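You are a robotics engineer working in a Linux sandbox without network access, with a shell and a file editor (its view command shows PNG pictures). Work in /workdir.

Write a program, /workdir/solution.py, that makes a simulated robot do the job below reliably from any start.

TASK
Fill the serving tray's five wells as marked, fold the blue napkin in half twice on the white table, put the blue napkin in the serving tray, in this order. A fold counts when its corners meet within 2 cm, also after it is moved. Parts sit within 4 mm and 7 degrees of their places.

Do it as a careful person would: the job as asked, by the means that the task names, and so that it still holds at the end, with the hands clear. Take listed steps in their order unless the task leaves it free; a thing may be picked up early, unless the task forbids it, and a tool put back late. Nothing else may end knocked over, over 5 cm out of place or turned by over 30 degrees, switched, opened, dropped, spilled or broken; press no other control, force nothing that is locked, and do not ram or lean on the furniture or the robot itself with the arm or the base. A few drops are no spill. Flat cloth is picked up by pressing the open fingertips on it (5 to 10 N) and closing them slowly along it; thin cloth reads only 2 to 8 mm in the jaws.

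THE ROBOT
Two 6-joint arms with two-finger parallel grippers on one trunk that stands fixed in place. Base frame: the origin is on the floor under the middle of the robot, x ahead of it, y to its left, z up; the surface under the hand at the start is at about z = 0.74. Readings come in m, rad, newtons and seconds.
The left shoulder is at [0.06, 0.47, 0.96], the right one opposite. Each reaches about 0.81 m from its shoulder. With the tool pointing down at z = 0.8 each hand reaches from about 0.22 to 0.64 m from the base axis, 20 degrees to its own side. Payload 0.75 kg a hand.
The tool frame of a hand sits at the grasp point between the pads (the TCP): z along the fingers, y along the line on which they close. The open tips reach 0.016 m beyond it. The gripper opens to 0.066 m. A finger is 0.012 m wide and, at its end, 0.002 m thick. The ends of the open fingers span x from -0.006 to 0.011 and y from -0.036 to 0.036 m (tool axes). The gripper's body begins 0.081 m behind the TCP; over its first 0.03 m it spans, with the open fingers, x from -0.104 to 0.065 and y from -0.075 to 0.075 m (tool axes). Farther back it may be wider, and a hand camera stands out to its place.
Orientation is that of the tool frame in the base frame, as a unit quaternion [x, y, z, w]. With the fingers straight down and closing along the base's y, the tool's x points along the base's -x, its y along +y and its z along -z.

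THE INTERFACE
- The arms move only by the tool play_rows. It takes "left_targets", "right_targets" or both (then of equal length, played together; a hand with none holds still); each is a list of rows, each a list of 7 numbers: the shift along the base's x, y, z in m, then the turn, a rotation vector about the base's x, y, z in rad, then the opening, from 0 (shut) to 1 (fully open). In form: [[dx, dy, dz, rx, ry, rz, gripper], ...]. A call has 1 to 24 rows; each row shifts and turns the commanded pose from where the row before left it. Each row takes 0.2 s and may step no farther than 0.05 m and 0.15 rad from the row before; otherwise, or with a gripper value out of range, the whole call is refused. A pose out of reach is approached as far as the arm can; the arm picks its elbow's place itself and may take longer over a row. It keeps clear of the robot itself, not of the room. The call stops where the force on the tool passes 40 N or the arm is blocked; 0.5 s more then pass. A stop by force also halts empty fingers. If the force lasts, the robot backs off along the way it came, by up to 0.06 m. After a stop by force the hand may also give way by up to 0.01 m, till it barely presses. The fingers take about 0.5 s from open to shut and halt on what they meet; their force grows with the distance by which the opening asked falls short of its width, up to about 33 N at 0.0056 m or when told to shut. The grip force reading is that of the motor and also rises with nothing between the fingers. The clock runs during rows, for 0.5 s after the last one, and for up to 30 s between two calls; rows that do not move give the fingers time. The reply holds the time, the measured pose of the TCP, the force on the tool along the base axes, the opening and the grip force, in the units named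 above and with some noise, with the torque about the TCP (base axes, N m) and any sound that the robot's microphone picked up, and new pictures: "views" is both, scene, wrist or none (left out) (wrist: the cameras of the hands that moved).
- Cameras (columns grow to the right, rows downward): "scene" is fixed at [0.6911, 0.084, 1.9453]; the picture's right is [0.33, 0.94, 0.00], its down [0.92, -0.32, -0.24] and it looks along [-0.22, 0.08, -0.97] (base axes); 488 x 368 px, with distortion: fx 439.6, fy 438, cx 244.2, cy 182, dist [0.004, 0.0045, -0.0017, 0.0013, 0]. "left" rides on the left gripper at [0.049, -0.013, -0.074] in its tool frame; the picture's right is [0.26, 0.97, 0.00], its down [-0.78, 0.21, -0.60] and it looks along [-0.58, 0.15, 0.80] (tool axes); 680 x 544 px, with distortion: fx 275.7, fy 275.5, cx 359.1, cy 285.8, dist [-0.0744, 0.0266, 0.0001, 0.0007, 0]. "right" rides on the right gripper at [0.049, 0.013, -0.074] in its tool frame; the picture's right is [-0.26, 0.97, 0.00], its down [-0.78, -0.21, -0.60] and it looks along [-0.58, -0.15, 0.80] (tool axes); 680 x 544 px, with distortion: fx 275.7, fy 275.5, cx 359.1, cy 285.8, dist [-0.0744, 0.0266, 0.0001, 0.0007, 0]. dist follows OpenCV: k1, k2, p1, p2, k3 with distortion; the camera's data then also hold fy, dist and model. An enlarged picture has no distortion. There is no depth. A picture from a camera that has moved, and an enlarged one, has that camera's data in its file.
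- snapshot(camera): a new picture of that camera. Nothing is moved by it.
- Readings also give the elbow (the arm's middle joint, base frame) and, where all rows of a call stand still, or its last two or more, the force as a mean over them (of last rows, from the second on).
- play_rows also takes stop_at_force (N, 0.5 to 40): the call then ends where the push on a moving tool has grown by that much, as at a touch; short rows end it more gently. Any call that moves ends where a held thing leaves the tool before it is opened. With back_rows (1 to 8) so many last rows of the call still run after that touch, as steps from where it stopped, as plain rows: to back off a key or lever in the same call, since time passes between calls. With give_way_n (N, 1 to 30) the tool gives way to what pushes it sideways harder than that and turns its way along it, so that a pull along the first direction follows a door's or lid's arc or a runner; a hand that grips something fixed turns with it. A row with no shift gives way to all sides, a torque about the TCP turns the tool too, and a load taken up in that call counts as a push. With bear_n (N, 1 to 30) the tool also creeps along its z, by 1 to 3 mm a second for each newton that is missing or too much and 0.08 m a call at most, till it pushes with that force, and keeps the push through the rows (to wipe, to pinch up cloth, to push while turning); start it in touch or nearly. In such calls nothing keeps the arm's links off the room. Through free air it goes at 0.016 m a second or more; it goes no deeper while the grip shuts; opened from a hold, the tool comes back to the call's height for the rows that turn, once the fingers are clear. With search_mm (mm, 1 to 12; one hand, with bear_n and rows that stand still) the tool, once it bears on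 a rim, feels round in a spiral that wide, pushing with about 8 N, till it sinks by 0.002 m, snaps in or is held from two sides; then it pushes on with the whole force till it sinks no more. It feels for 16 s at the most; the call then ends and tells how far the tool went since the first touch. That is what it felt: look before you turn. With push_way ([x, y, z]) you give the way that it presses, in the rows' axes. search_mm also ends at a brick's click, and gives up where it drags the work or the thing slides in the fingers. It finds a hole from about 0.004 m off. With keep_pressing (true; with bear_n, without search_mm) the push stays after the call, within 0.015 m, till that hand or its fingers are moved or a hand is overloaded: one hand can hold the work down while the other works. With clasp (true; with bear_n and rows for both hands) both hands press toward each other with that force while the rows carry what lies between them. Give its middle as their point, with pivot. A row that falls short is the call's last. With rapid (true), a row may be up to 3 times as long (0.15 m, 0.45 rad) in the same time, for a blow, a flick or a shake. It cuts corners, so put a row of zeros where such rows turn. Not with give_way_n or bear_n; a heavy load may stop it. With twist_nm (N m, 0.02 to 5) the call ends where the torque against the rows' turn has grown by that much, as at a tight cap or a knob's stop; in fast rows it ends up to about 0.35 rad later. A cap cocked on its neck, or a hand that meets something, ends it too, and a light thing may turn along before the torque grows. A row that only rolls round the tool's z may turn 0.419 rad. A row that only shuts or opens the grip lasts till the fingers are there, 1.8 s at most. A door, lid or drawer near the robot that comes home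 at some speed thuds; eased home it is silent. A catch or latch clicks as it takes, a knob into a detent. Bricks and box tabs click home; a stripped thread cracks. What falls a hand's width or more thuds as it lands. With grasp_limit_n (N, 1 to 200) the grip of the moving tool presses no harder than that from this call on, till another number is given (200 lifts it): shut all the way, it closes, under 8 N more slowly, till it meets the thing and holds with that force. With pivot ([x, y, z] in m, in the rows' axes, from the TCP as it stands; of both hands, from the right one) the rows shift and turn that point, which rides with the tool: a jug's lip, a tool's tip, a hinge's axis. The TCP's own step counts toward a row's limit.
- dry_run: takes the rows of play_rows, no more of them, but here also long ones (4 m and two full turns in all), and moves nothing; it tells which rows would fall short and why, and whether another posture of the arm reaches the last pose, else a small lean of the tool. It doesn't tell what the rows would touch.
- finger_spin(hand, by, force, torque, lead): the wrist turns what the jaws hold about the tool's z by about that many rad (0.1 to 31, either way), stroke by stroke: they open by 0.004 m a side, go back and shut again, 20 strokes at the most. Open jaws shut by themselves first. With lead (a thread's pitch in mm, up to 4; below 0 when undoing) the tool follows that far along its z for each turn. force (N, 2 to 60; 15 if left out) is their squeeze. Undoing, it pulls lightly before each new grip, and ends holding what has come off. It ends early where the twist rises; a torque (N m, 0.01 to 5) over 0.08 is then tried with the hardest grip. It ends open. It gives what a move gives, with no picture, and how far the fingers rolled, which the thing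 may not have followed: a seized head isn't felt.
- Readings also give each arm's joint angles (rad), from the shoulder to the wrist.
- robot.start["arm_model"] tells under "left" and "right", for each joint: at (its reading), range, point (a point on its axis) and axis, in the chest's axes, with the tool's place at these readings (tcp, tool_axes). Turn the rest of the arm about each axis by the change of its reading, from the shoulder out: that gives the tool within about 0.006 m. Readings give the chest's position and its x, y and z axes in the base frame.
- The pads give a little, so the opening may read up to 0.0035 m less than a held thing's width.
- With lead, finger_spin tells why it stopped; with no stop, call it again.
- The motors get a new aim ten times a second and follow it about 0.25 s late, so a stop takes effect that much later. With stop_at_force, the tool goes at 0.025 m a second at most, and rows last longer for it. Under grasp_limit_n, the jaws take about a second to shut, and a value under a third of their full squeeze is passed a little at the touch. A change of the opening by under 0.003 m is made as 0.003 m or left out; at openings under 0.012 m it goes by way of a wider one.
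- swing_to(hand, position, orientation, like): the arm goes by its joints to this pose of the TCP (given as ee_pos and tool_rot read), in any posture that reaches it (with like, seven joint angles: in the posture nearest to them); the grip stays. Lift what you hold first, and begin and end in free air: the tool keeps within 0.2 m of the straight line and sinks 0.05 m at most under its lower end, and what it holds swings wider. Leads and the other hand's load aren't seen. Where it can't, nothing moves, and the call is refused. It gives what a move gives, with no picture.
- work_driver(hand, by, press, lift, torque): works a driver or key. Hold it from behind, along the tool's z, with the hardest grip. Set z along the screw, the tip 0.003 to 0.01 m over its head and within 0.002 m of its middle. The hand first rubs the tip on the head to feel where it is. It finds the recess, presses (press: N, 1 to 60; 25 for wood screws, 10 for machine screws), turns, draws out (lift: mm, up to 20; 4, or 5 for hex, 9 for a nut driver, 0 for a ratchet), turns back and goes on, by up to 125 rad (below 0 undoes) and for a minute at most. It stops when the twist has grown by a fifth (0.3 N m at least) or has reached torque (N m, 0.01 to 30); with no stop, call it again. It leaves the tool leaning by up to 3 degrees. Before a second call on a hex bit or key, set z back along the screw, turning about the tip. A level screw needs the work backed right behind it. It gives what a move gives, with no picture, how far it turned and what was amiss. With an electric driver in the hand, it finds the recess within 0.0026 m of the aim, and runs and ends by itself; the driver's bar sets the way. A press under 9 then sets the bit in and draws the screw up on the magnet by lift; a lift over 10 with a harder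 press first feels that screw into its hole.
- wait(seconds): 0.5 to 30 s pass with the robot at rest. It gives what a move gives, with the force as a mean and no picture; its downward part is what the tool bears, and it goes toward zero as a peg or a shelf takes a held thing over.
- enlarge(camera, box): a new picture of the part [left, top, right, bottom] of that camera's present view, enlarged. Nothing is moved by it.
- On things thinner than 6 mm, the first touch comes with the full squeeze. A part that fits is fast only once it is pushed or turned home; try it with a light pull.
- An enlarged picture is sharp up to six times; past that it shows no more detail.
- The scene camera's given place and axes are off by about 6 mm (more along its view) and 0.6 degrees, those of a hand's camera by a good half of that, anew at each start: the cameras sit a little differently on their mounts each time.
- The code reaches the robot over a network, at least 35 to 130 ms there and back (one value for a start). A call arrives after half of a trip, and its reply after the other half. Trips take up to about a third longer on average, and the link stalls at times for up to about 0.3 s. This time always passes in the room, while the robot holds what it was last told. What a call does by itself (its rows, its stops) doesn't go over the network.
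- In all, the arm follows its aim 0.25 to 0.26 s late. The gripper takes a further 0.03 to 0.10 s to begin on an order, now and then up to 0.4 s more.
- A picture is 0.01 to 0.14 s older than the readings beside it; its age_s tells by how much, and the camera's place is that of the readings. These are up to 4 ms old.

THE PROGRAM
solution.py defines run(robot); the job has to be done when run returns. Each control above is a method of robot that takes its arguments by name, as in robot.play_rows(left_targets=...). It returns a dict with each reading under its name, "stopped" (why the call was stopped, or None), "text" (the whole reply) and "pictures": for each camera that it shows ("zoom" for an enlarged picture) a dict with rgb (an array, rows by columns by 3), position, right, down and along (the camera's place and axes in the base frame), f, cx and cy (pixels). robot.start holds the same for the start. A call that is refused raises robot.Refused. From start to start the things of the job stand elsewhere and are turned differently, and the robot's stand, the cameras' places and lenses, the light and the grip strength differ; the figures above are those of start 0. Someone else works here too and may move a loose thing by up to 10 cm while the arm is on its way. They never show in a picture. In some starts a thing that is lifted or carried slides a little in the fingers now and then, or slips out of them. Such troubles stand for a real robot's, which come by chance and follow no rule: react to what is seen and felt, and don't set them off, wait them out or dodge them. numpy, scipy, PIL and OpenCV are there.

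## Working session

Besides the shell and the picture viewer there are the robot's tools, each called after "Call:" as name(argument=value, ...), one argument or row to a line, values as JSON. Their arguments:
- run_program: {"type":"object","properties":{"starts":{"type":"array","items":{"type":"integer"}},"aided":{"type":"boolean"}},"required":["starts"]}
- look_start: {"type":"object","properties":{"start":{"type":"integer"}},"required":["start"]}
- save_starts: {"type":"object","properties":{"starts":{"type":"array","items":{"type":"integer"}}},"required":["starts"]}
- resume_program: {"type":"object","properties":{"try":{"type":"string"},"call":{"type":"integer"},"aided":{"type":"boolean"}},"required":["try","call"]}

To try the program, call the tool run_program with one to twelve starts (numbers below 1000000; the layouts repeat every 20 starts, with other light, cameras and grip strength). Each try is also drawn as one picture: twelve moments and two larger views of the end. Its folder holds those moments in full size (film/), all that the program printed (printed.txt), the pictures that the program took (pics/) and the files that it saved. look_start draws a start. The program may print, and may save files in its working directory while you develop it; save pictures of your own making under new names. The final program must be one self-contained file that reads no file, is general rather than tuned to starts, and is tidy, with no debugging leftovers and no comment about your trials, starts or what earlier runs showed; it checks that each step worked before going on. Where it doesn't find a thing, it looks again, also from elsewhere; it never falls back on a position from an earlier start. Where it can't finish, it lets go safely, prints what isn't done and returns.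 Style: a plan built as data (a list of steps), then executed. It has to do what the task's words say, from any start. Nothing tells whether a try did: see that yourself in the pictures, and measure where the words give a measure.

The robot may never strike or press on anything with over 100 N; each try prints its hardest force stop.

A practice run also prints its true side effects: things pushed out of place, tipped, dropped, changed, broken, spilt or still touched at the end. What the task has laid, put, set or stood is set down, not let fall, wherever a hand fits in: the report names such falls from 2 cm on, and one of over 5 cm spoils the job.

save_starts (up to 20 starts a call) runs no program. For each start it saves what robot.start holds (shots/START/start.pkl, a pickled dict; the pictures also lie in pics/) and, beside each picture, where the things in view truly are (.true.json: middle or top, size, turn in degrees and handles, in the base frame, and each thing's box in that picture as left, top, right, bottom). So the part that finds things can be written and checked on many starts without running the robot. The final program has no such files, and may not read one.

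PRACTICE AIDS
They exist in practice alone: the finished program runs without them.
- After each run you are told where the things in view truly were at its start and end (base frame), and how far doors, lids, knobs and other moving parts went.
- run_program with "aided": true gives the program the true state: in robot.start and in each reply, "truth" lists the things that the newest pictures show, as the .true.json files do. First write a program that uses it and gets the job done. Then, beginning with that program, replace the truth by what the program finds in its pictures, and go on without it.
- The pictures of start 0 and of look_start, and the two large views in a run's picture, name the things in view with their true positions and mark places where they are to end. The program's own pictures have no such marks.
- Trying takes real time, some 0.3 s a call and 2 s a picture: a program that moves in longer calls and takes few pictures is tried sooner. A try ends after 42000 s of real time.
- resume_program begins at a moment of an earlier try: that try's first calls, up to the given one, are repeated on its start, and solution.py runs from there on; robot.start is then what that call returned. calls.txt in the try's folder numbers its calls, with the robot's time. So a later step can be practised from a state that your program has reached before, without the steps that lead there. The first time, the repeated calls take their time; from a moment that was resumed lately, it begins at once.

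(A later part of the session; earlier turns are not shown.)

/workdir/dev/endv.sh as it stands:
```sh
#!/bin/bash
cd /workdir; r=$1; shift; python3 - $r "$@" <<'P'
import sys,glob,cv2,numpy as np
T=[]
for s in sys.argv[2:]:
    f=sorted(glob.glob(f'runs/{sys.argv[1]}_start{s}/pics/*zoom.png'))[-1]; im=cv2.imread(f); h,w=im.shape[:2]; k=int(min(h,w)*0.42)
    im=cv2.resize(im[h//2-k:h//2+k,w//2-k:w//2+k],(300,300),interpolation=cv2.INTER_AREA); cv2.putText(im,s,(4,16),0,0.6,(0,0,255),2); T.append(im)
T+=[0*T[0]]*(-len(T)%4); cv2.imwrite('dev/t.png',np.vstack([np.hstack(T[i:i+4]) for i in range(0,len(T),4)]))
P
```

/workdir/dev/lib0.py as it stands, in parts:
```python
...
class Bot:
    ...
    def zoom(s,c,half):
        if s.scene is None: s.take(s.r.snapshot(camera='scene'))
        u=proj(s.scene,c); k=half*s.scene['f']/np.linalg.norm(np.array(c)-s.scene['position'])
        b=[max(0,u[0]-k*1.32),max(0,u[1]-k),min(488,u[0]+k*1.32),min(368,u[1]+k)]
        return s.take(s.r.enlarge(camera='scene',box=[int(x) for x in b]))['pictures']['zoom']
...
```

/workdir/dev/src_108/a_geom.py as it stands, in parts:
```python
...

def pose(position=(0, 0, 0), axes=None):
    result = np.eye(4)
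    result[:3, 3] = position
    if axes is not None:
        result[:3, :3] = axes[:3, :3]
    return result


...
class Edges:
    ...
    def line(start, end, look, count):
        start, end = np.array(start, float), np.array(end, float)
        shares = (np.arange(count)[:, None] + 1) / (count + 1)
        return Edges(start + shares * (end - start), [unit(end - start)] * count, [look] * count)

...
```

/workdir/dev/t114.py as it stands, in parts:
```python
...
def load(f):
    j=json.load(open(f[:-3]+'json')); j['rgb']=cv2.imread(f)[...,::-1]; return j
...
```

View /workdir/dev/t.png

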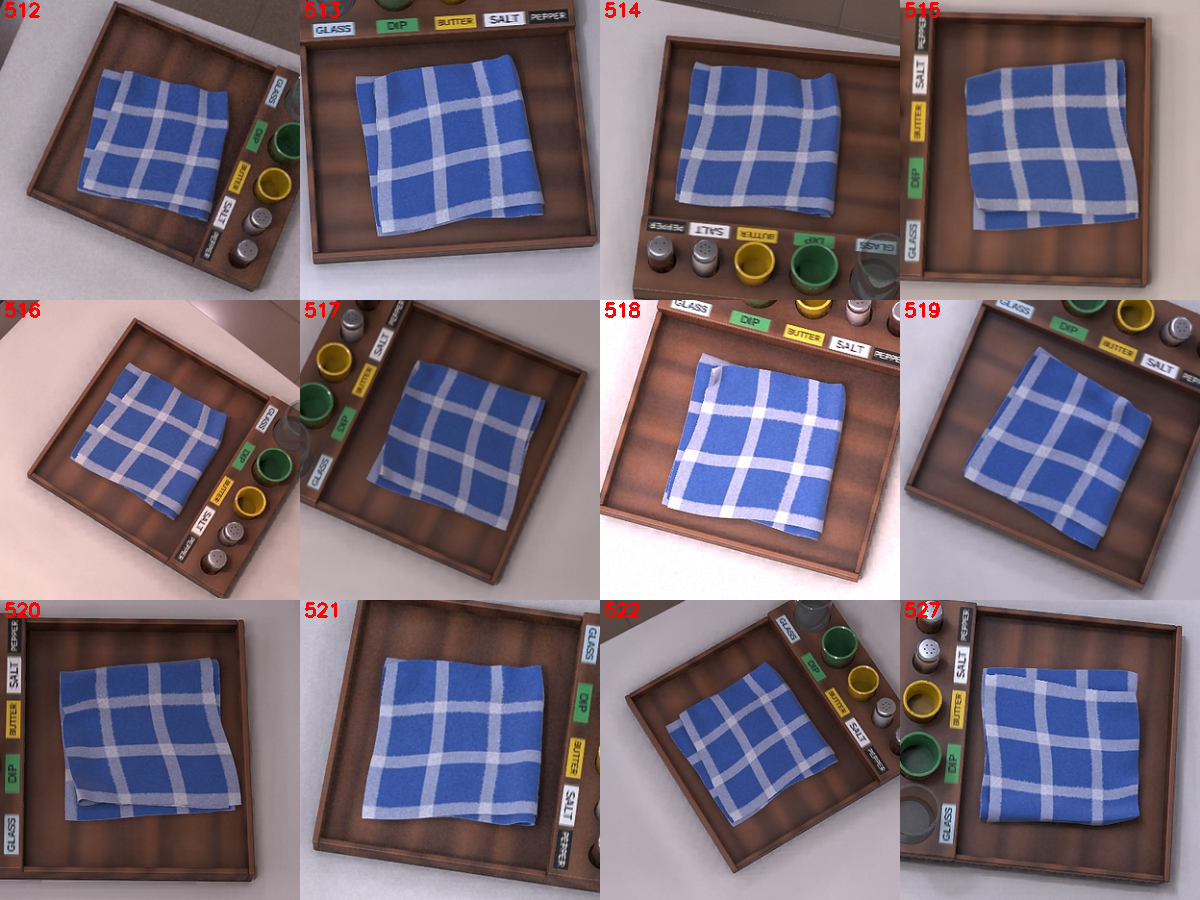

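Call:
run_program(
  starts=[523,524,525,526,528,529,530,531,534,547],
)

```text
start 523: the program ran to its end; ended at 356 s after 193 calls; force stops 0; side effects: none; picture: runs/109_start523/film.png
truly, at the start (base frame, m): serving tray middle [0.558, 0.372, 0.756], turned -77.0 degrees; juice glass middle [0.567, 0.287, 0.786], turned -77.0 degrees; green dip pot middle [0.464, 0.31, 0.769], turned -77.0 degrees; yellow butter pot middle [0.442, 0.408, 0.767], turned -77.0 degrees; white salt shaker middle [0.527, 0.463, 0.773], turned -77.0 degrees; black pepper shaker middle [0.546, 0.38, 0.773], turned -77.0 degrees; blue napkin middle [0.495, -0.02, 0.74], its own corners [[0.311, 0.169, 0.741], [0.309, -0.194, 0.741], [0.67, -0.203, 0.741], [0.672, 0.161, 0.741]], 100% lying open; white table top [0.57, 0.13, 0.74], turned -90.0 degrees; serving tray top [0.517, 0.363, 0.746], turned -77.0 degrees
truly, at the end (base frame, m): serving tray middle [0.558, 0.372, 0.756], turned -77.0 degrees; juice glass middle [0.657, 0.509, 0.798], turned -54.0 degrees; green dip pot middle [0.674, 0.441, 0.781], turned -69.0 degrees; yellow butter pot middle [0.687, 0.38, 0.779], turned 44.0 degrees; white salt shaker middle [0.698, 0.329, 0.785], turned -121.0 degrees; black pepper shaker middle [0.708, 0.283, 0.785], turned -76.0 degrees; blue napkin middle [0.526, 0.357, 0.749], its own corners [[0.487, 0.236, 0.749], [0.493, 0.246, 0.747], [0.49, 0.247, 0.748], [0.475, 0.243, 0.747]], 26% lying open; white table top [0.57, 0.13, 0.74], turned -90.0 degrees; serving tray top [0.517, 0.363, 0.746], turned -77.0 degrees; yellow screw cap middle [0.33, -0.493, 0.757], turned 0.0 degrees; blue screw cap middle [0.33, -0.558, 0.757], turned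 0.0 degrees; red screw cap middle [0.33, -0.428, 0.757], turned 0.0 degrees; green screw cap middle [0.33, -0.623, 0.757], turned 0.0 degrees; white dripper middle [0.405, -0.501, 0.76], turned 0.0 degrees; white dripper middle [0.405, -0.549, 0.76], turned 0.0 degrees; dripper stand middle [0.405, -0.525, 0.748], turned -90.0 degrees
Done: find the tray and its parts.
Done: stand the butter pot in its well.
Done: stand the dip pot in its well.
Done: stand the salt shaker in its well.
Done: stand the pepper shaker in its well.
Done: stand the juice glass in its well.
Done: fold the napkin in half.
Done: take the folded napkin's open corner.
Done: fold the napkin in half again.
Done: lay the napkin in the tray.
Done: see that the salt shaker still stands upright.
Done: see that the pepper shaker still stands upright.
Done: check the filled tray.

start 524: the program ran to its end; ended at 324 s after 178 calls; force stops 0; side effects: none; picture: runs/109_start524/film.png
truly, at the start (base frame, m): serving tray middle [0.465, 0.354, 0.756], turned -94.0 degrees; juice glass middle [0.45, 0.27, 0.786], turned -94.0 degrees; green dip pot middle [0.358, 0.321, 0.769], turned -94.0 degrees; yellow butter pot middle [0.364, 0.421, 0.767], turned -94.0 degrees; white salt shaker middle [0.461, 0.45, 0.773], turned -94.0 degrees; black pepper shaker middle [0.456, 0.365, 0.773], turned -94.0 degrees; blue napkin middle [0.477, -0.009, 0.74], its own corners [[0.269, 0.152, 0.741], [0.318, -0.206, 0.741], [0.675, -0.165, 0.741], [0.626, 0.194, 0.741]], 100% lying open; white table top [0.57, 0.13, 0.74], turned -90.0 degrees; serving tray top [0.424, 0.357, 0.746], turned -94.0 degrees
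truly, at the end (base frame, m): serving tray middle [0.465, 0.354, 0.756], turned -94.0 degrees; juice glass middle [0.601, 0.457, 0.798], turned -69.0 degrees; green dip pot middle [0.597, 0.388, 0.781], turned -93.0 degrees; yellow butter pot middle [0.592, 0.325, 0.779], turned -92.0 degrees; white salt shaker middle [0.589, 0.273, 0.785], turned -105.0 degrees; black pepper shaker middle [0.585, 0.226, 0.785], turned -115.0 degrees; blue napkin middle [0.428, 0.35, 0.749], its own corners [[0.341, 0.266, 0.75], [0.335, 0.263, 0.747], [0.335, 0.268, 0.748], [0.342, 0.274, 0.749]], 26% lying open; white table top [0.57, 0.13, 0.74], turned -90.0 degrees; serving tray top [0.424, 0.357, 0.746], turned -94.0 degrees; yellow screw cap middle [0.33, -0.493, 0.757], turned 0.0 degrees; red screw cap middle [0.33, -0.428, 0.757], turned 0.0 degrees; blue screw cap middle [0.33, -0.558, 0.757], turned 0.0 degrees; green screw cap middle [0.33, -0.623, 0.757], turned 0.0 degrees; white dripper middle [0.405, -0.501, 0.76], turned 0.0 degrees; white dripper middle [0.405, -0.453, 0.76], turned 0.0 degrees; white dripper middle [0.405, -0.549, 0.76], turned 0.0 degrees
Done: find the tray and its parts.
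Done: stand the butter pot in its well.
Done: stand the dip pot in its well.
Done: stand the salt shaker in its well.
Done: stand the pepper shaker in its well.
Done: stand the juice glass in its well.
Done: fold the napkin in half.
Done: take the folded napkin's open corner.
Done: fold the napkin in half again.
Done: lay the napkin in the tray.
Done: see that the salt shaker still stands upright.
Done: see that the pepper shaker still stands upright.
Done: check the filled tray.

start 525: the program ran to its end; ended at 409 s after 213 calls; force stops 0; side effects: none; picture: runs/109_start525/film.png
truly, at the start (base frame, m): serving tray middle [0.476, 0.392, 0.756], turned 81.0 degrees; juice glass middle [0.499, 0.475, 0.786], turned 81.0 degrees; green dip pot middle [0.586, 0.416, 0.769], turned 81.0 degrees; yellow butter pot middle [0.57, 0.317, 0.767], turned 81.0 degrees; white salt shaker middle [0.471, 0.297, 0.773], turned 81.0 degrees; black pepper shaker middle [0.484, 0.381, 0.773], turned 81.0 degrees; blue napkin middle [0.479, -0.053, 0.74], its own corners [[0.296, 0.136, 0.741], [0.293, -0.227, 0.741], [0.653, -0.236, 0.741], [0.656, 0.127, 0.741]], 100% lying open; white table top [0.57, 0.13, 0.74], turned -90.0 degrees; serving tray top [0.517, 0.386, 0.746], turned 81.0 degrees
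truly, at the end (base frame, m): serving tray middle [0.475, 0.393, 0.756], turned 81.0 degrees; juice glass middle [0.33, 0.302, 0.798], turned 9.0 degrees; green dip pot middle [0.341, 0.371, 0.781], turned 10.0 degrees; yellow butter pot middle [0.351, 0.433, 0.779], turned 95.0 degrees; white salt shaker middle [0.361, 0.483, 0.785], turned 118.0 degrees; black pepper shaker middle [0.368, 0.531, 0.785], turned 106.0 degrees; blue napkin middle [0.522, 0.395, 0.749], its own corners [[0.602, 0.299, 0.747], [0.594, 0.293, 0.747], [0.589, 0.296, 0.748], [0.589, 0.299, 0.749]], 26% lying open; white table top [0.57, 0.13, 0.74], turned -90.0 degrees; serving tray top [0.516, 0.386, 0.746], turned 81.0 degrees; yellow screw cap middle [0.33, -0.493, 0.757], turned 0.0 degrees; blue screw cap middle [0.33, -0.558, 0.757], turned 0.0 degrees; red screw cap middle [0.33, -0.428, 0.757], turned 0.0 degrees; green screw cap middle [0.33, -0.623, 0.757], turned 0.0 degrees; white dripper middle [0.405, -0.549, 0.76], turned 0.0 degrees; dripper stand middle [0.405, -0.525, 0.748], turned -90.0 degrees; white dripper middle [0.405, -0.597, 0.76], turned 0.0 degrees
Done: find the tray and its parts.
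Trying again: the butter pot or the tray has moved.
Done: stand the butter pot in its well.
Trying again: the dip pot or the tray has moved.
Done: stand the dip pot in its well.
Done: stand the salt shaker in its well.
Done: stand the pepper shaker in its well.
Trying again: the juice glass or the tray has moved.
Done: stand the juice glass in its well.
Done: fold the napkin in half.
Done: take the folded napkin's open corner.
Done: fold the napkin in half again.
Done: lay the napkin in the tray.
Done: see that the salt shaker still stands upright.
Done: see that the pepper shaker still stands upright.
Done: check the filled tray.

start 526: the program ran to its end; ended at 356 s after 185 calls; force stops 0; side effects: none; picture: runs/109_start526/film.png
truly, at the start (base frame, m): serving tray middle [0.495, 0.377, 0.756], turned -93.0 degrees; juice glass middle [0.481, 0.293, 0.786], turned -93.0 degrees; green dip pot middle [0.388, 0.342, 0.769], turned -93.0 degrees; yellow butter pot middle [0.392, 0.442, 0.767], turned -93.0 degrees; white salt shaker middle [0.489, 0.472, 0.773], turned -93.0 degrees; black pepper shaker middle [0.485, 0.387, 0.773], turned -93.0 degrees; blue napkin middle [0.468, 0.057, 0.741], its own corners [[0.271, 0.231, 0.741], [0.298, -0.131, 0.741], [0.656, -0.11, 0.741], [0.628, 0.22, 0.777]], 100% lying open; white table top [0.52, 0.18, 0.74], turned -90.0 degrees; serving tray top [0.453, 0.379, 0.746], turned -93.0 degrees; red screw cap middle [0.28, -0.378, 0.757], turned 0.0 degrees
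truly, at the end (base frame, m): serving tray middle [0.498, 0.376, 0.756], turned -93.0 degrees; juice glass middle [0.632, 0.483, 0.798], turned -70.0 degrees; green dip pot middle [0.629, 0.412, 0.781], turned -94.0 degrees; yellow butter pot middle [0.626, 0.349, 0.779], turned -85.0 degrees; white salt shaker middle [0.623, 0.297, 0.785], turned -90.0 degrees; black pepper shaker middle [0.621, 0.248, 0.785], turned -116.0 degrees; blue napkin middle [0.461, 0.375, 0.749], its own corners [[0.378, 0.288, 0.748], [0.37, 0.286, 0.747], [0.369, 0.289, 0.747], [0.375, 0.298, 0.749]], 27% lying open; white table top [0.52, 0.18, 0.74], turned -90.0 degrees; serving tray top [0.457, 0.378, 0.746], turned -93.0 degrees; blue screw cap middle [0.28, -0.508, 0.757], turned 0.0 degrees; yellow screw cap middle [0.28, -0.443, 0.757], turned 0.0 degrees; green screw cap middle [0.28, -0.573, 0.757], turned 0.0 degrees; red screw cap middle [0.28, -0.378, 0.757], turned 0.0 degrees; white dripper middle [0.355, -0.499, 0.76], turned 0.0 degrees; white dripper middle [0.355, -0.547, 0.76], turned 0.0 degrees; dripper stand middle [0.355, -0.475, 0.748], turned -90.0 degrees
Done: find the tray and its parts.
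Done: stand the butter pot in its well.
Done: stand the dip pot in its well.
Done: stand the salt shaker in its well.
Done: stand the pepper shaker in its well.
Done: stand the juice glass in its well.
Done: fold the napkin in half.
Done: take the folded napkin's open corner.
Done: fold the napkin in half again.
Done: lay the napkin in the tray.
Done: see that the salt shaker still stands upright.
Done: see that the pepper shaker still stands upright.
Done: check the filled tray.

start 528: the program ran to its end; ended at 297 s after 160 calls; force stops 0; side effects: none; picture: runs/109_start528/film.png
truly, at the start (base frame, m): serving tray middle [0.453, 0.354, 0.756], turned -94.0 degrees; juice glass middle [0.437, 0.27, 0.786], turned -94.0 degrees; green dip pot middle [0.346, 0.321, 0.769], turned -94.0 degrees; yellow butter pot middle [0.352, 0.421, 0.767], turned -94.0 degrees; white salt shaker middle [0.449, 0.45, 0.773], turned -94.0 degrees; black pepper shaker middle [0.444, 0.365, 0.773], turned -94.0 degrees; blue napkin middle [0.424, -0.084, 0.74], its own corners [[0.265, 0.126, 0.741], [0.219, -0.234, 0.741], [0.575, -0.287, 0.741], [0.621, 0.074, 0.741]], 100% lying open; white table top [0.52, 0.08, 0.74], turned -90.0 degrees; serving tray top [0.412, 0.357, 0.746], turned -94.0 degrees
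truly, at the end (base frame, m): serving tray middle [0.453, 0.354, 0.756], turned -94.0 degrees; juice glass middle [0.586, 0.457, 0.798], turned -69.0 degrees; green dip pot middle [0.582, 0.389, 0.781], turned -117.0 degrees; yellow butter pot middle [0.58, 0.326, 0.779], turned -93.0 degrees; white salt shaker middle [0.575, 0.273, 0.785], turned -105.0 degrees; black pepper shaker middle [0.574, 0.226, 0.785], turned -91.0 degrees; blue napkin middle [0.416, 0.358, 0.749], its own corners [[0.326, 0.276, 0.749], [0.325, 0.272, 0.747], [0.323, 0.274, 0.747], [0.327, 0.285, 0.749]], 27% lying open; white table top [0.52, 0.08, 0.74], turned -90.0 degrees; serving tray top [0.411, 0.357, 0.746], turned -94.0 degrees; yellow screw cap middle [0.28, -0.543, 0.757], turned 0.0 degrees; red screw cap middle [0.28, -0.478, 0.757], turned 0.0 degrees; blue screw cap middle [0.28, -0.608, 0.757], turned 0.0 degrees; white dripper middle [0.355, -0.503, 0.76], turned 0.0 degrees; white dripper middle [0.355, -0.551, 0.76], turned 0.0 degrees; white dripper middle [0.355, -0.599, 0.76], turned 0.0 degrees; dripper stand middle [0.355, -0.575, 0.748], turned -90.0 degrees
Done: find the tray and its parts.
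Done: stand the butter pot in its well.
Done: stand the dip pot in its well.
Done: stand the salt shaker in its well.
Done: stand the pepper shaker in its well.
Done: stand the juice glass in its well.
Done: fold the napkin in half.
Done: take the folded napkin's open corner.
Done: fold the napkin in half again.
Done: lay the napkin in the tray.
Done: see that the salt shaker still stands upright.
Done: see that the pepper shaker still stands upright.
Done: check the filled tray.

start 529: the program ran to its end; ended at 381 s after 198 calls; force stops 0; side effects: none; picture: runs/109_start529/film.png
truly, at the start (base frame, m): serving tray middle [0.446, 0.347, 0.756], turned -91.0 degrees; juice glass middle [0.434, 0.262, 0.786], turned -91.0 degrees; green dip pot middle [0.34, 0.309, 0.769], turned -91.0 degrees; yellow butter pot middle [0.342, 0.409, 0.767], turned -91.0 degrees; white salt shaker middle [0.438, 0.442, 0.773], turned -91.0 degrees; black pepper shaker middle [0.436, 0.357, 0.773], turned -91.0 degrees; blue napkin middle [0.462, -0.107, 0.74], its own corners [[0.293, 0.095, 0.741], [0.264, -0.267, 0.741], [0.623, -0.302, 0.741], [0.651, 0.06, 0.741]], 100% lying open; white table top [0.52, 0.08, 0.74], turned -90.0 degrees; serving tray top [0.405, 0.348, 0.746], turned -91.0 degrees
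truly, at the end (base frame, m): serving tray middle [0.446, 0.347, 0.756], turned -91.0 degrees; juice glass middle [0.576, 0.457, 0.798], turned -70.0 degrees; green dip pot middle [0.576, 0.387, 0.781], turned -91.0 degrees; yellow butter pot middle [0.575, 0.324, 0.779], turned -96.0 degrees; white salt shaker middle [0.573, 0.271, 0.785], turned 178.0 degrees; black pepper shaker middle [0.571, 0.224, 0.785], turned -93.0 degrees; blue napkin middle [0.407, 0.344, 0.749], its own corners [[0.325, 0.257, 0.748], [0.316, 0.255, 0.747], [0.317, 0.258, 0.748], [0.322, 0.267, 0.749]], 26% lying open; white table top [0.52, 0.08, 0.74], turned -90.0 degrees; serving tray top [0.405, 0.348, 0.746], turned -91.0 degrees; yellow screw cap middle [0.28, -0.543, 0.757], turned 0.0 degrees; red screw cap middle [0.28, -0.478, 0.757], turned 0.0 degrees; blue screw cap middle [0.28, -0.608, 0.757], turned 0.0 degrees; white dripper middle [0.355, -0.503, 0.76], turned 0.0 degrees; white dripper middle [0.355, -0.551, 0.76], turned 0.0 degrees; white dripper middle [0.355, -0.599, 0.76], turned 0.0 degrees; dripper stand middle [0.355, -0.575, 0.748], turned -90.0 degrees
Done: find the tray and its parts.
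Done: stand the butter pot in its well.
Done: stand the dip pot in its well.
Trying again: an arm was stopped on its way (stopped in row 5 (left hand): the held thing left the tool; the commanded pose is now the measured one).
The salt shaker has fallen over.
Done: stand the salt shaker in its well.
Done: stand the pepper shaker in its well.
Done: stand the juice glass in its well.
Done: fold the napkin in half.
Done: take the folded napkin's open corner.
Done: fold the napkin in half again.
Done: lay the napkin in the tray.
Done: see that the salt shaker still stands upright.
Done: see that the pepper shaker still stands upright.
Done: check the filled tray.

start 530: the program ran to its end; ended at 377 s after 205 calls; force stops 0; side effects: none; picture: runs/109_start530/film.png
truly, at the start (base frame, m): serving tray middle [0.608, 0.373, 0.756], turned -12.0 degrees; juice glass middle [0.69, 0.347, 0.786], turned -12.0 degrees; green dip pot middle [0.627, 0.263, 0.769], turned -12.0 degrees; yellow butter pot middle [0.529, 0.283, 0.767], turned -12.0 degrees; white salt shaker middle [0.513, 0.383, 0.773], turned -12.0 degrees; black pepper shaker middle [0.597, 0.366, 0.773], turned -12.0 degrees; blue napkin middle [0.506, -0.069, 0.74], its own corners [[0.336, 0.132, 0.741], [0.309, -0.229, 0.741], [0.667, -0.263, 0.741], [0.695, 0.099, 0.741]], 100% lying open; white table top [0.57, 0.13, 0.74], turned -90.0 degrees; serving tray top [0.6, 0.333, 0.746], turned -12.0 degrees
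truly, at the end (base frame, m): serving tray middle [0.608, 0.374, 0.756], turned -11.0 degrees; juice glass middle [0.524, 0.522, 0.798], turned 2.0 degrees; green dip pot middle [0.592, 0.508, 0.781], turned 26.0 degrees; yellow butter pot middle [0.652, 0.495, 0.779], turned 95.0 degrees; white salt shaker middle [0.704, 0.484, 0.785], turned 27.0 degrees; black pepper shaker middle [0.752, 0.475, 0.785], turned -97.0 degrees; blue napkin middle [0.607, 0.329, 0.749], its own corners [[0.51, 0.261, 0.749], [0.507, 0.25, 0.747], [0.506, 0.255, 0.748], [0.51, 0.269, 0.749]], 27% lying open; white table top [0.57, 0.13, 0.74], turned -90.0 degrees; serving tray top [0.6, 0.333, 0.746], turned -11.0 degrees; yellow screw cap middle [0.33, -0.493, 0.757], turned 0.0 degrees; blue screw cap middle [0.33, -0.558, 0.757], turned 0.0 degrees; red screw cap middle [0.33, -0.428, 0.757], turned 0.0 degrees; green screw cap middle [0.33, -0.623, 0.757], turned 0.0 degrees; white dripper middle [0.405, -0.501, 0.76], turned 0.0 degrees; white dripper middle [0.405, -0.453, 0.76], turned 0.0 degrees; white dripper middle [0.405, -0.549, 0.76], turned 0.0 degrees
Done: find the tray and its parts.
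Done: stand the butter pot in its well.
Done: stand the dip pot in its well.
Done: stand the salt shaker in its well.
Trying again: the pepper shaker is caught on the rim.
Done: stand the pepper shaker in its well.
Done: stand the juice glass in its well.
Done: fold the napkin in half.
Done: take the folded napkin's open corner.
Done: fold the napkin in half again.
Done: lay the napkin in the tray.
Done: see that the salt shaker still stands upright.
Done: see that the pepper shaker still stands upright.
Done: check the filled tray.

start 531: the program ran to its end; ended at 312 s after 163 calls; force stops 0; side effects: none; picture: runs/109_start531/film.png
truly, at the start (base frame, m): serving tray middle [0.527, 0.384, 0.756], turned 85.0 degrees; juice glass middle [0.544, 0.468, 0.786], turned 85.0 degrees; green dip pot middle [0.635, 0.415, 0.769], turned 85.0 degrees; yellow butter pot middle [0.627, 0.316, 0.767], turned 85.0 degrees; white salt shaker middle [0.529, 0.289, 0.773], turned 85.0 degrees; black pepper shaker middle [0.536, 0.373, 0.773], turned 85.0 degrees; blue napkin middle [0.467, -0.003, 0.74], its own corners [[0.259, 0.158, 0.741], [0.308, -0.202, 0.741], [0.665, -0.159, 0.741], [0.616, 0.201, 0.741]], 100% lying open; white table top [0.52, 0.18, 0.74], turned -90.0 degrees; serving tray top [0.569, 0.381, 0.746], turned 85.0 degrees; red screw cap middle [0.28, -0.378, 0.757], turned 0.0 degrees
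truly, at the end (base frame, m): serving tray middle [0.527, 0.384, 0.756], turned 85.0 degrees; juice glass middle [0.39, 0.283, 0.798], turned 49.0 degrees; green dip pot middle [0.395, 0.352, 0.781], turned 62.0 degrees; yellow butter pot middle [0.401, 0.415, 0.779], turned 101.0 degrees; white salt shaker middle [0.407, 0.468, 0.785], turned 109.0 degrees; black pepper shaker middle [0.411, 0.516, 0.785], turned 123.0 degrees; blue napkin middle [0.575, 0.385, 0.751], its own corners [[0.652, 0.279, 0.748], [0.647, 0.291, 0.747], [0.641, 0.29, 0.747], [0.64, 0.282, 0.748]], 24% lying open; white table top [0.52, 0.18, 0.74], turned -90.0 degrees; serving tray top [0.569, 0.381, 0.746], turned 85.0 degrees; blue screw cap middle [0.28, -0.508, 0.757], turned 0.0 degrees; yellow screw cap middle [0.28, -0.443, 0.757], turned 0.0 degrees; green screw cap middle [0.28, -0.573, 0.757], turned 0.0 degrees; white dripper middle [0.355, -0.499, 0.76], turned 0.0 degrees; white dripper middle [0.355, -0.547, 0.76], turned 0.0 degrees; white dripper middle [0.355, -0.451, 0.76], turned 0.0 degrees; red screw cap middle [0.28, -0.378, 0.757], turned 0.0 degrees
Done: find the tray and its parts.
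Done: stand the butter pot in its well.
Done: stand the dip pot in its well.
Done: stand the salt shaker in its well.
Done: stand the pepper shaker in its well.
Done: stand the juice glass in its well.
Done: fold the napkin in half.
Done: take the folded napkin's open corner.
Done: fold the napkin in half again.
Done: lay the napkin in the tray.
Done: see that the salt shaker still stands upright.
Done: see that the pepper shaker still stands upright.
Done: check the filled tray.

start 534: the program ran to its end; ended at 449 s after 255 calls; force stops 0; side effects: none; picture: runs/109_start534/film.png
truly, at the start (base frame, m): serving tray middle [0.528, 0.38, 0.756], turned -174.0 degrees; juice glass middle [0.442, 0.38, 0.786], turned -174.0 degrees; green dip pot middle [0.476, 0.48, 0.769], turned -174.0 degrees; yellow butter pot middle [0.576, 0.491, 0.767], turned -174.0 degrees; white salt shaker middle [0.621, 0.4, 0.773], turned -174.0 degrees; black pepper shaker middle [0.537, 0.391, 0.773], turned -174.0 degrees; blue napkin middle [0.434, -0.046, 0.74], its own corners [[0.232, 0.123, 0.741], [0.268, -0.239, 0.741], [0.627, -0.209, 0.741], [0.59, 0.152, 0.741]], 100% lying open; white table top [0.52, 0.13, 0.74], turned -90.0 degrees; serving tray top [0.523, 0.421, 0.746], turned -174.0 degrees
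truly, at the end (base frame, m): serving tray middle [0.528, 0.38, 0.756], turned -174.0 degrees; juice glass middle [0.653, 0.266, 0.798], turned 180.0 degrees; green dip pot middle [0.586, 0.257, 0.781], turned 151.0 degrees; yellow butter pot middle [0.522, 0.25, 0.779], turned 164.0 degrees; white salt shaker middle [0.471, 0.244, 0.785], turned 162.0 degrees; black pepper shaker middle [0.421, 0.239, 0.785], turned 162.0 degrees; blue napkin middle [0.482, 0.419, 0.749], its own corners [[0.407, 0.327, 0.757], [0.39, 0.334, 0.752], [0.397, 0.336, 0.749], [0.389, 0.345, 0.756]], 26% lying open; white table top [0.52, 0.13, 0.74], turned -90.0 degrees; serving tray top [0.523, 0.421, 0.746], turned -174.0 degrees; yellow screw cap middle [0.28, -0.493, 0.757], turned 0.0 degrees; red screw cap middle [0.28, -0.428, 0.757], turned 0.0 degrees; blue screw cap middle [0.28, -0.558, 0.757], turned 0.0 degrees; white dripper middle [0.355, -0.501, 0.76], turned 0.0 degrees; white dripper middle [0.355, -0.453, 0.76], turned 0.0 degrees; white dripper middle [0.355, -0.549, 0.76], turned 0.0 degrees; dripper stand middle [0.355, -0.525, 0.748], turned -90.0 degrees
Done: find the tray and its parts.
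Done: stand the butter pot in its well.
Done: stand the dip pot in its well.
Done: stand the salt shaker in its well.
Done: stand the pepper shaker in its well.
Trying again: the juice glass is caught on the rim.
Trying again: the juice glass is caught on the rim.
Trying again: the juice glass is caught on the rim.
Done: stand the juice glass in its well.
Done: fold the napkin in half.
Done: take the folded napkin's open corner.
Done: fold the napkin in half again.
Done: lay the napkin in the tray.
Done: see that the salt shaker still stands upright.
Done: see that the pepper shaker still stands upright.
Done: check the filled tray.

start 547: the program ran to its end; ended at 355 s after 184 calls; force stops 0; side effects: none; picture: runs/109_start547/film.png
truly, at the start (base frame, m): serving tray middle [0.461, 0.385, 0.756], turned 177.0 degrees; juice glass middle [0.377, 0.399, 0.786], turned 177.0 degrees; green dip pot middle [0.427, 0.492, 0.769], turned 177.0 degrees; yellow butter pot middle [0.526, 0.487, 0.767], turned 177.0 degrees; white salt shaker middle [0.557, 0.39, 0.773], turned 177.0 degrees; black pepper shaker middle [0.472, 0.394, 0.773], turned 177.0 degrees; blue napkin middle [0.481, -0.078, 0.74], its own corners [[0.306, 0.119, 0.741], [0.288, -0.244, 0.741], [0.647, -0.268, 0.741], [0.665, 0.094, 0.741]], 100% lying open; white table top [0.57, 0.13, 0.74], turned -90.0 degrees; serving tray top [0.463, 0.426, 0.746], turned 177.0 degrees
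truly, at the end (base frame, m): serving tray middle [0.461, 0.385, 0.756], turned 177.0 degrees; juice glass middle [0.566, 0.251, 0.798], turned 178.0 degrees; green dip pot middle [0.496, 0.256, 0.781], turned 139.0 degrees; yellow butter pot middle [0.434, 0.257, 0.779], turned 152.0 degrees; white salt shaker middle [0.38, 0.261, 0.785], turned 154.0 degrees; black pepper shaker middle [0.332, 0.264, 0.785], turned 152.0 degrees; blue napkin middle [0.46, 0.42, 0.751], its own corners [[0.368, 0.348, 0.75], [0.37, 0.336, 0.748], [0.365, 0.339, 0.748], [0.369, 0.348, 0.749]], 26% lying open; white table top [0.57, 0.13, 0.74], turned -90.0 degrees; serving tray top [0.463, 0.426, 0.746], turned 177.0 degrees; yellow screw cap middle [0.33, -0.493, 0.757], turned 0.0 degrees; blue screw cap middle [0.33, -0.558, 0.757], turned 0.0 degrees; red screw cap middle [0.33, -0.428, 0.757], turned 0.0 degrees; green screw cap middle [0.33, -0.623, 0.757], turned 0.0 degrees; white dripper middle [0.405, -0.501, 0.76], turned 0.0 degrees; white dripper middle [0.405, -0.549, 0.76], turned 0.0 degrees; white dripper middle [0.405, -0.453, 0.76], turned 0.0 degrees
Done: find the tray and its parts.
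Done: stand the butter pot in its well.
Done: stand the dip pot in its well.
Done: stand the salt shaker in its well.
Done: stand the pepper shaker in its well.
Done: stand the juice glass in its well.
Done: fold the napkin in half.
Done: take the folded napkin's open corner.
Done: fold the napkin in half again.
Done: lay the napkin in the tray.
Done: see that the salt shaker still stands upright.
Done: see that the pepper shaker still stands upright.
Done: check the filled tray.
```

View /workdir/runs/108_start521/film.png

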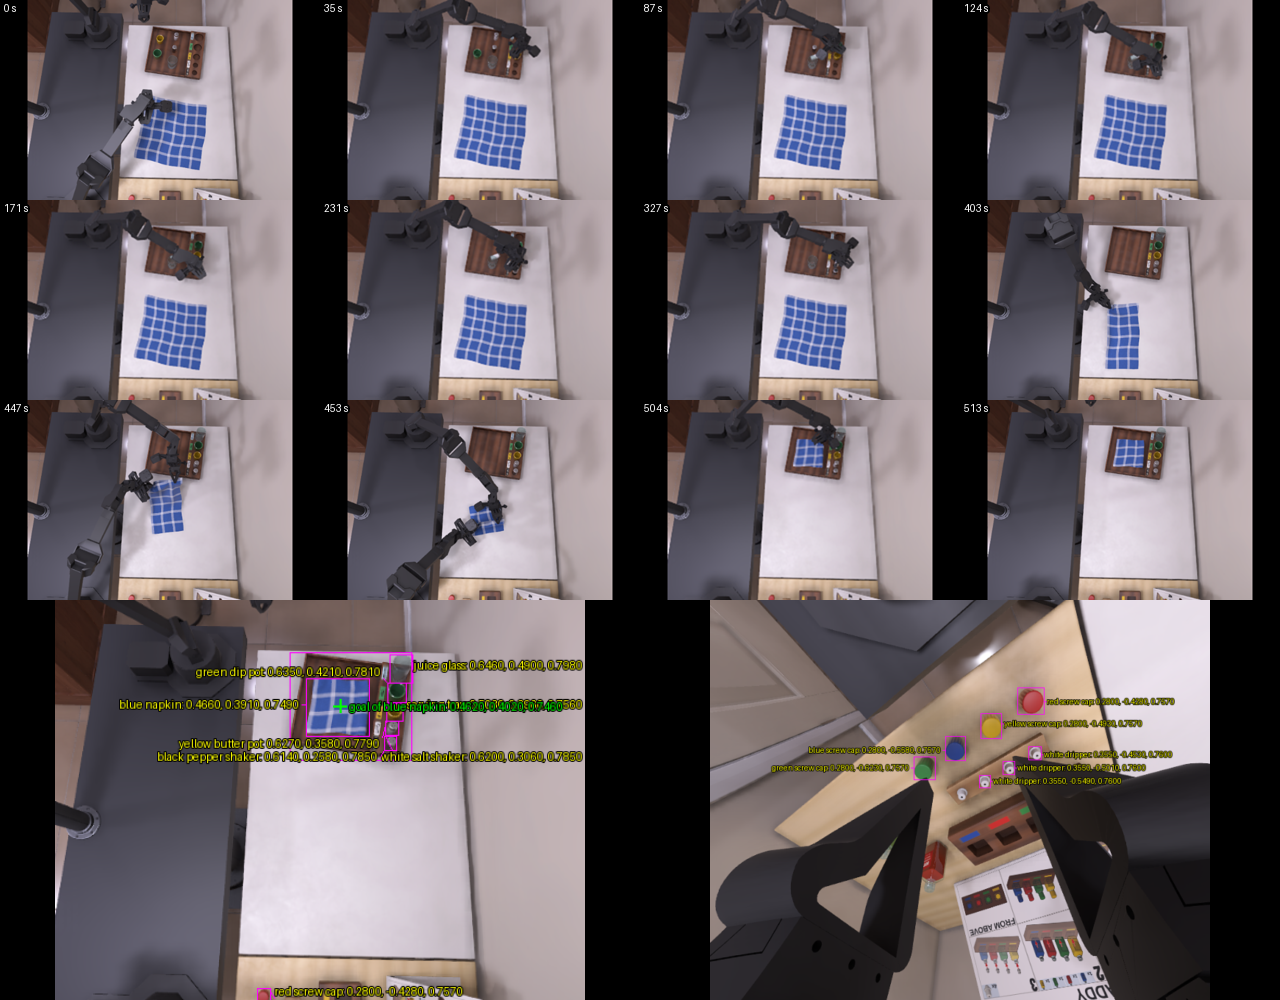

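```bash
cd /workdir && python3 - <<'E'
import numpy as np
C={523:[[0.487, 0.236, 0.749], [0.493, 0.246, 0.747], [0.49, 0.247, 0.748], [0.475, 0.243, 0.747]],
524:[[0.341, 0.266, 0.75], [0.335, 0.263, 0.747], [0.335, 0.268, 0.748], [0.342, 0.274, 0.749]],
525:[[0.602, 0.299, 0.747], [0.594, 0.293, 0.747], [0.589, 0.296, 0.748], [0.589, 0.299, 0.749]],
526:[[0.378, 0.288, 0.748], [0.37, 0.286, 0.747], [0.369, 0.289, 0.747], [0.375, 0.298, 0.749]],
528:[[0.326, 0.276, 0.749], [0.325, 0.272, 0.747], [0.323, 0.274, 0.747], [0.327, 0.285, 0.749]],
529:[[0.325, 0.257, 0.748], [0.316, 0.255, 0.747], [0.317, 0.258, 0.748], [0.322, 0.267, 0.749]],
530:[[0.51, 0.261, 0.749], [0.507, 0.25, 0.747], [0.506, 0.255, 0.748], [0.51, 0.269, 0.749]],
531:[[0.652, 0.279, 0.748], [0.647, 0.291, 0.747], [0.641, 0.29, 0.747], [0.64, 0.282, 0.748]],
534:[[0.407, 0.327, 0.757], [0.39, 0.334, 0.752], [0.397, 0.336, 0.749], [0.389, 0.345, 0.756]],
547:[[0.368, 0.348, 0.75], [0.37, 0.336, 0.748], [0.365, 0.339, 0.748], [0.369, 0.348, 0.749]]}
for s,c in C.items():
    c=np.array(c); print(s, round(1e3*np.linalg.norm(c[:,None]-c,axis=2).max(),1), end=' | ')
E
echo; dev/endv.sh 109 523 524 525 526 528 529 530 531 534 547; ls runs/109_start534/pics/*zoom.png | tail -6
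```

```text
523 18.2 | 524 13.2 | 525 13.4 | 526 13.2 | 528 13.3 | 529 13.6 | 530 19.3 | 531 15.6 | 534 25.5 | 547 12.3 | 
runs/109_start534/pics/250_zoom.png
runs/109_start534/pics/263_zoom.png
runs/109_start534/pics/266_zoom.png
runs/109_start534/pics/269_zoom.png
runs/109_start534/pics/287_zoom.png
runs/109_start534/pics/290_zoom.png
```

View /workdir/dev/t.png

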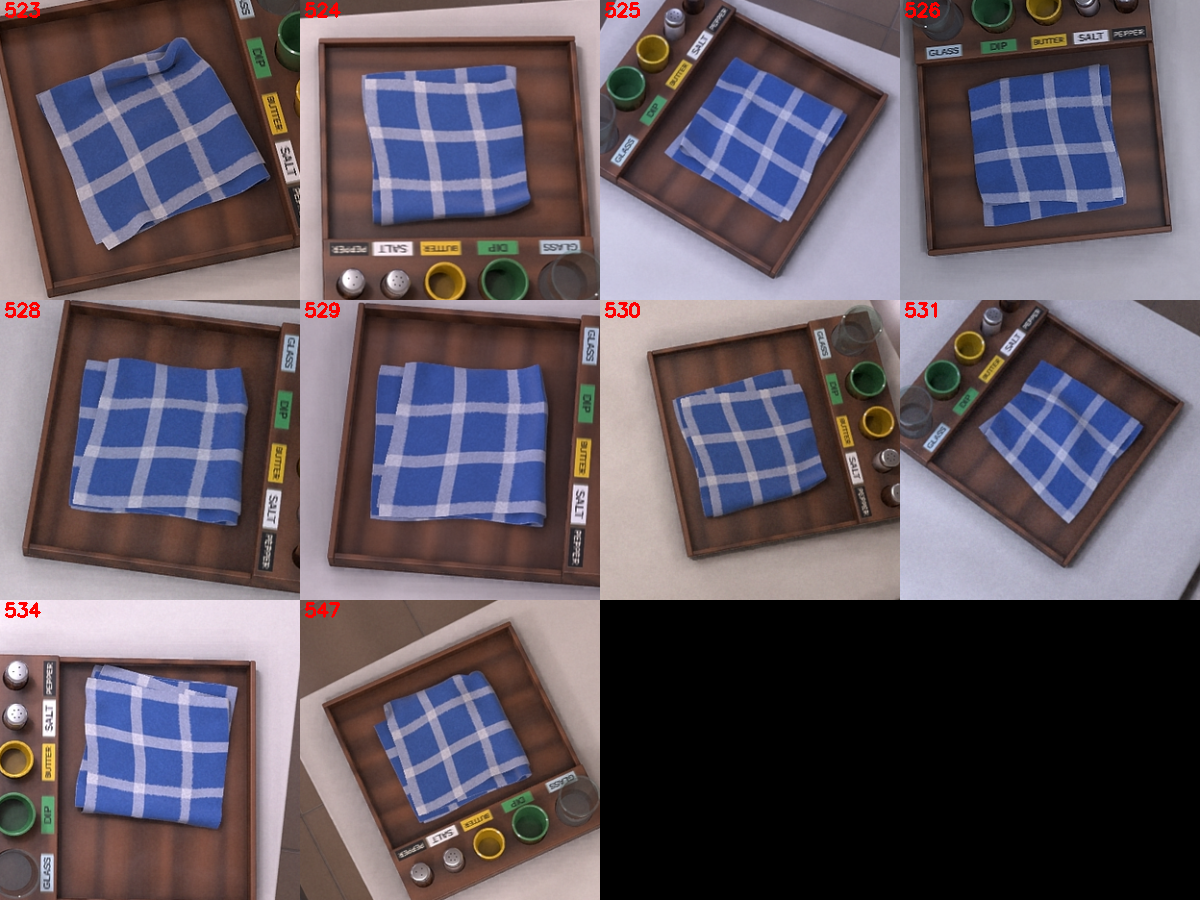

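```bash
cd /workdir && python3 - <<'E'
import glob,cv2,numpy as np,json
def plan(f,z):
    j=json.load(open(f[:-3]+'json')); im=cv2.imread(f)
    P=np.array(j['position']);R=np.array([j['right'],j['down'],j['along']]); h,w=im.shape[:2]
    b=im.astype(int); m=(b[...,0]-b[...,2]>35); ys,xs=np.nonzero(m); u,v=np.median(xs),np.median(ys)
    d=R.T@[(u-j['cx'])/j['f'],(v-j['cy'])/j['f'],1]; c=P+d*(z-P[2])/d[2]
    g=np.arange(-.14,.14,.001); X,Y=np.meshgrid(c[0]-g,c[1]-g,indexing='ij'); L=(np.stack([X,Y,0*X+z],-1)-P)@R.T
    o=cv2.remap(im,(L[...,0]/L[...,2]*j['f']+j['cx']).astype('f'),(L[...,1]/L[...,2]*j['f']+j['cy']).astype('f'),cv2.INTER_LINEAR)
    return o,m.mean()
rows=[[],[]]
for r,s in (('109',528),('109',529),('109',534),('109',530),('109',523)):
    fs=sorted(glob.glob(f'runs/{r}_start{s}/pics/*zoom.png'))
    for k,(f,z) in enumerate(((fs[-3],.747),(fs[-1],.752))):
        o,_=plan(f,z); cv2.putText(o,f'{s} {f.split("/")[-1][:3]}',(4,16),0,0.5,(0,0,255),1); cv2.line(o,(250,270),(270,270),(0,0,255),2); rows[k].append(o)
cv2.imwrite('dev/t.png',np.vstack([np.hstack(r) for r in rows]))
E
```

```text
(no output)
```

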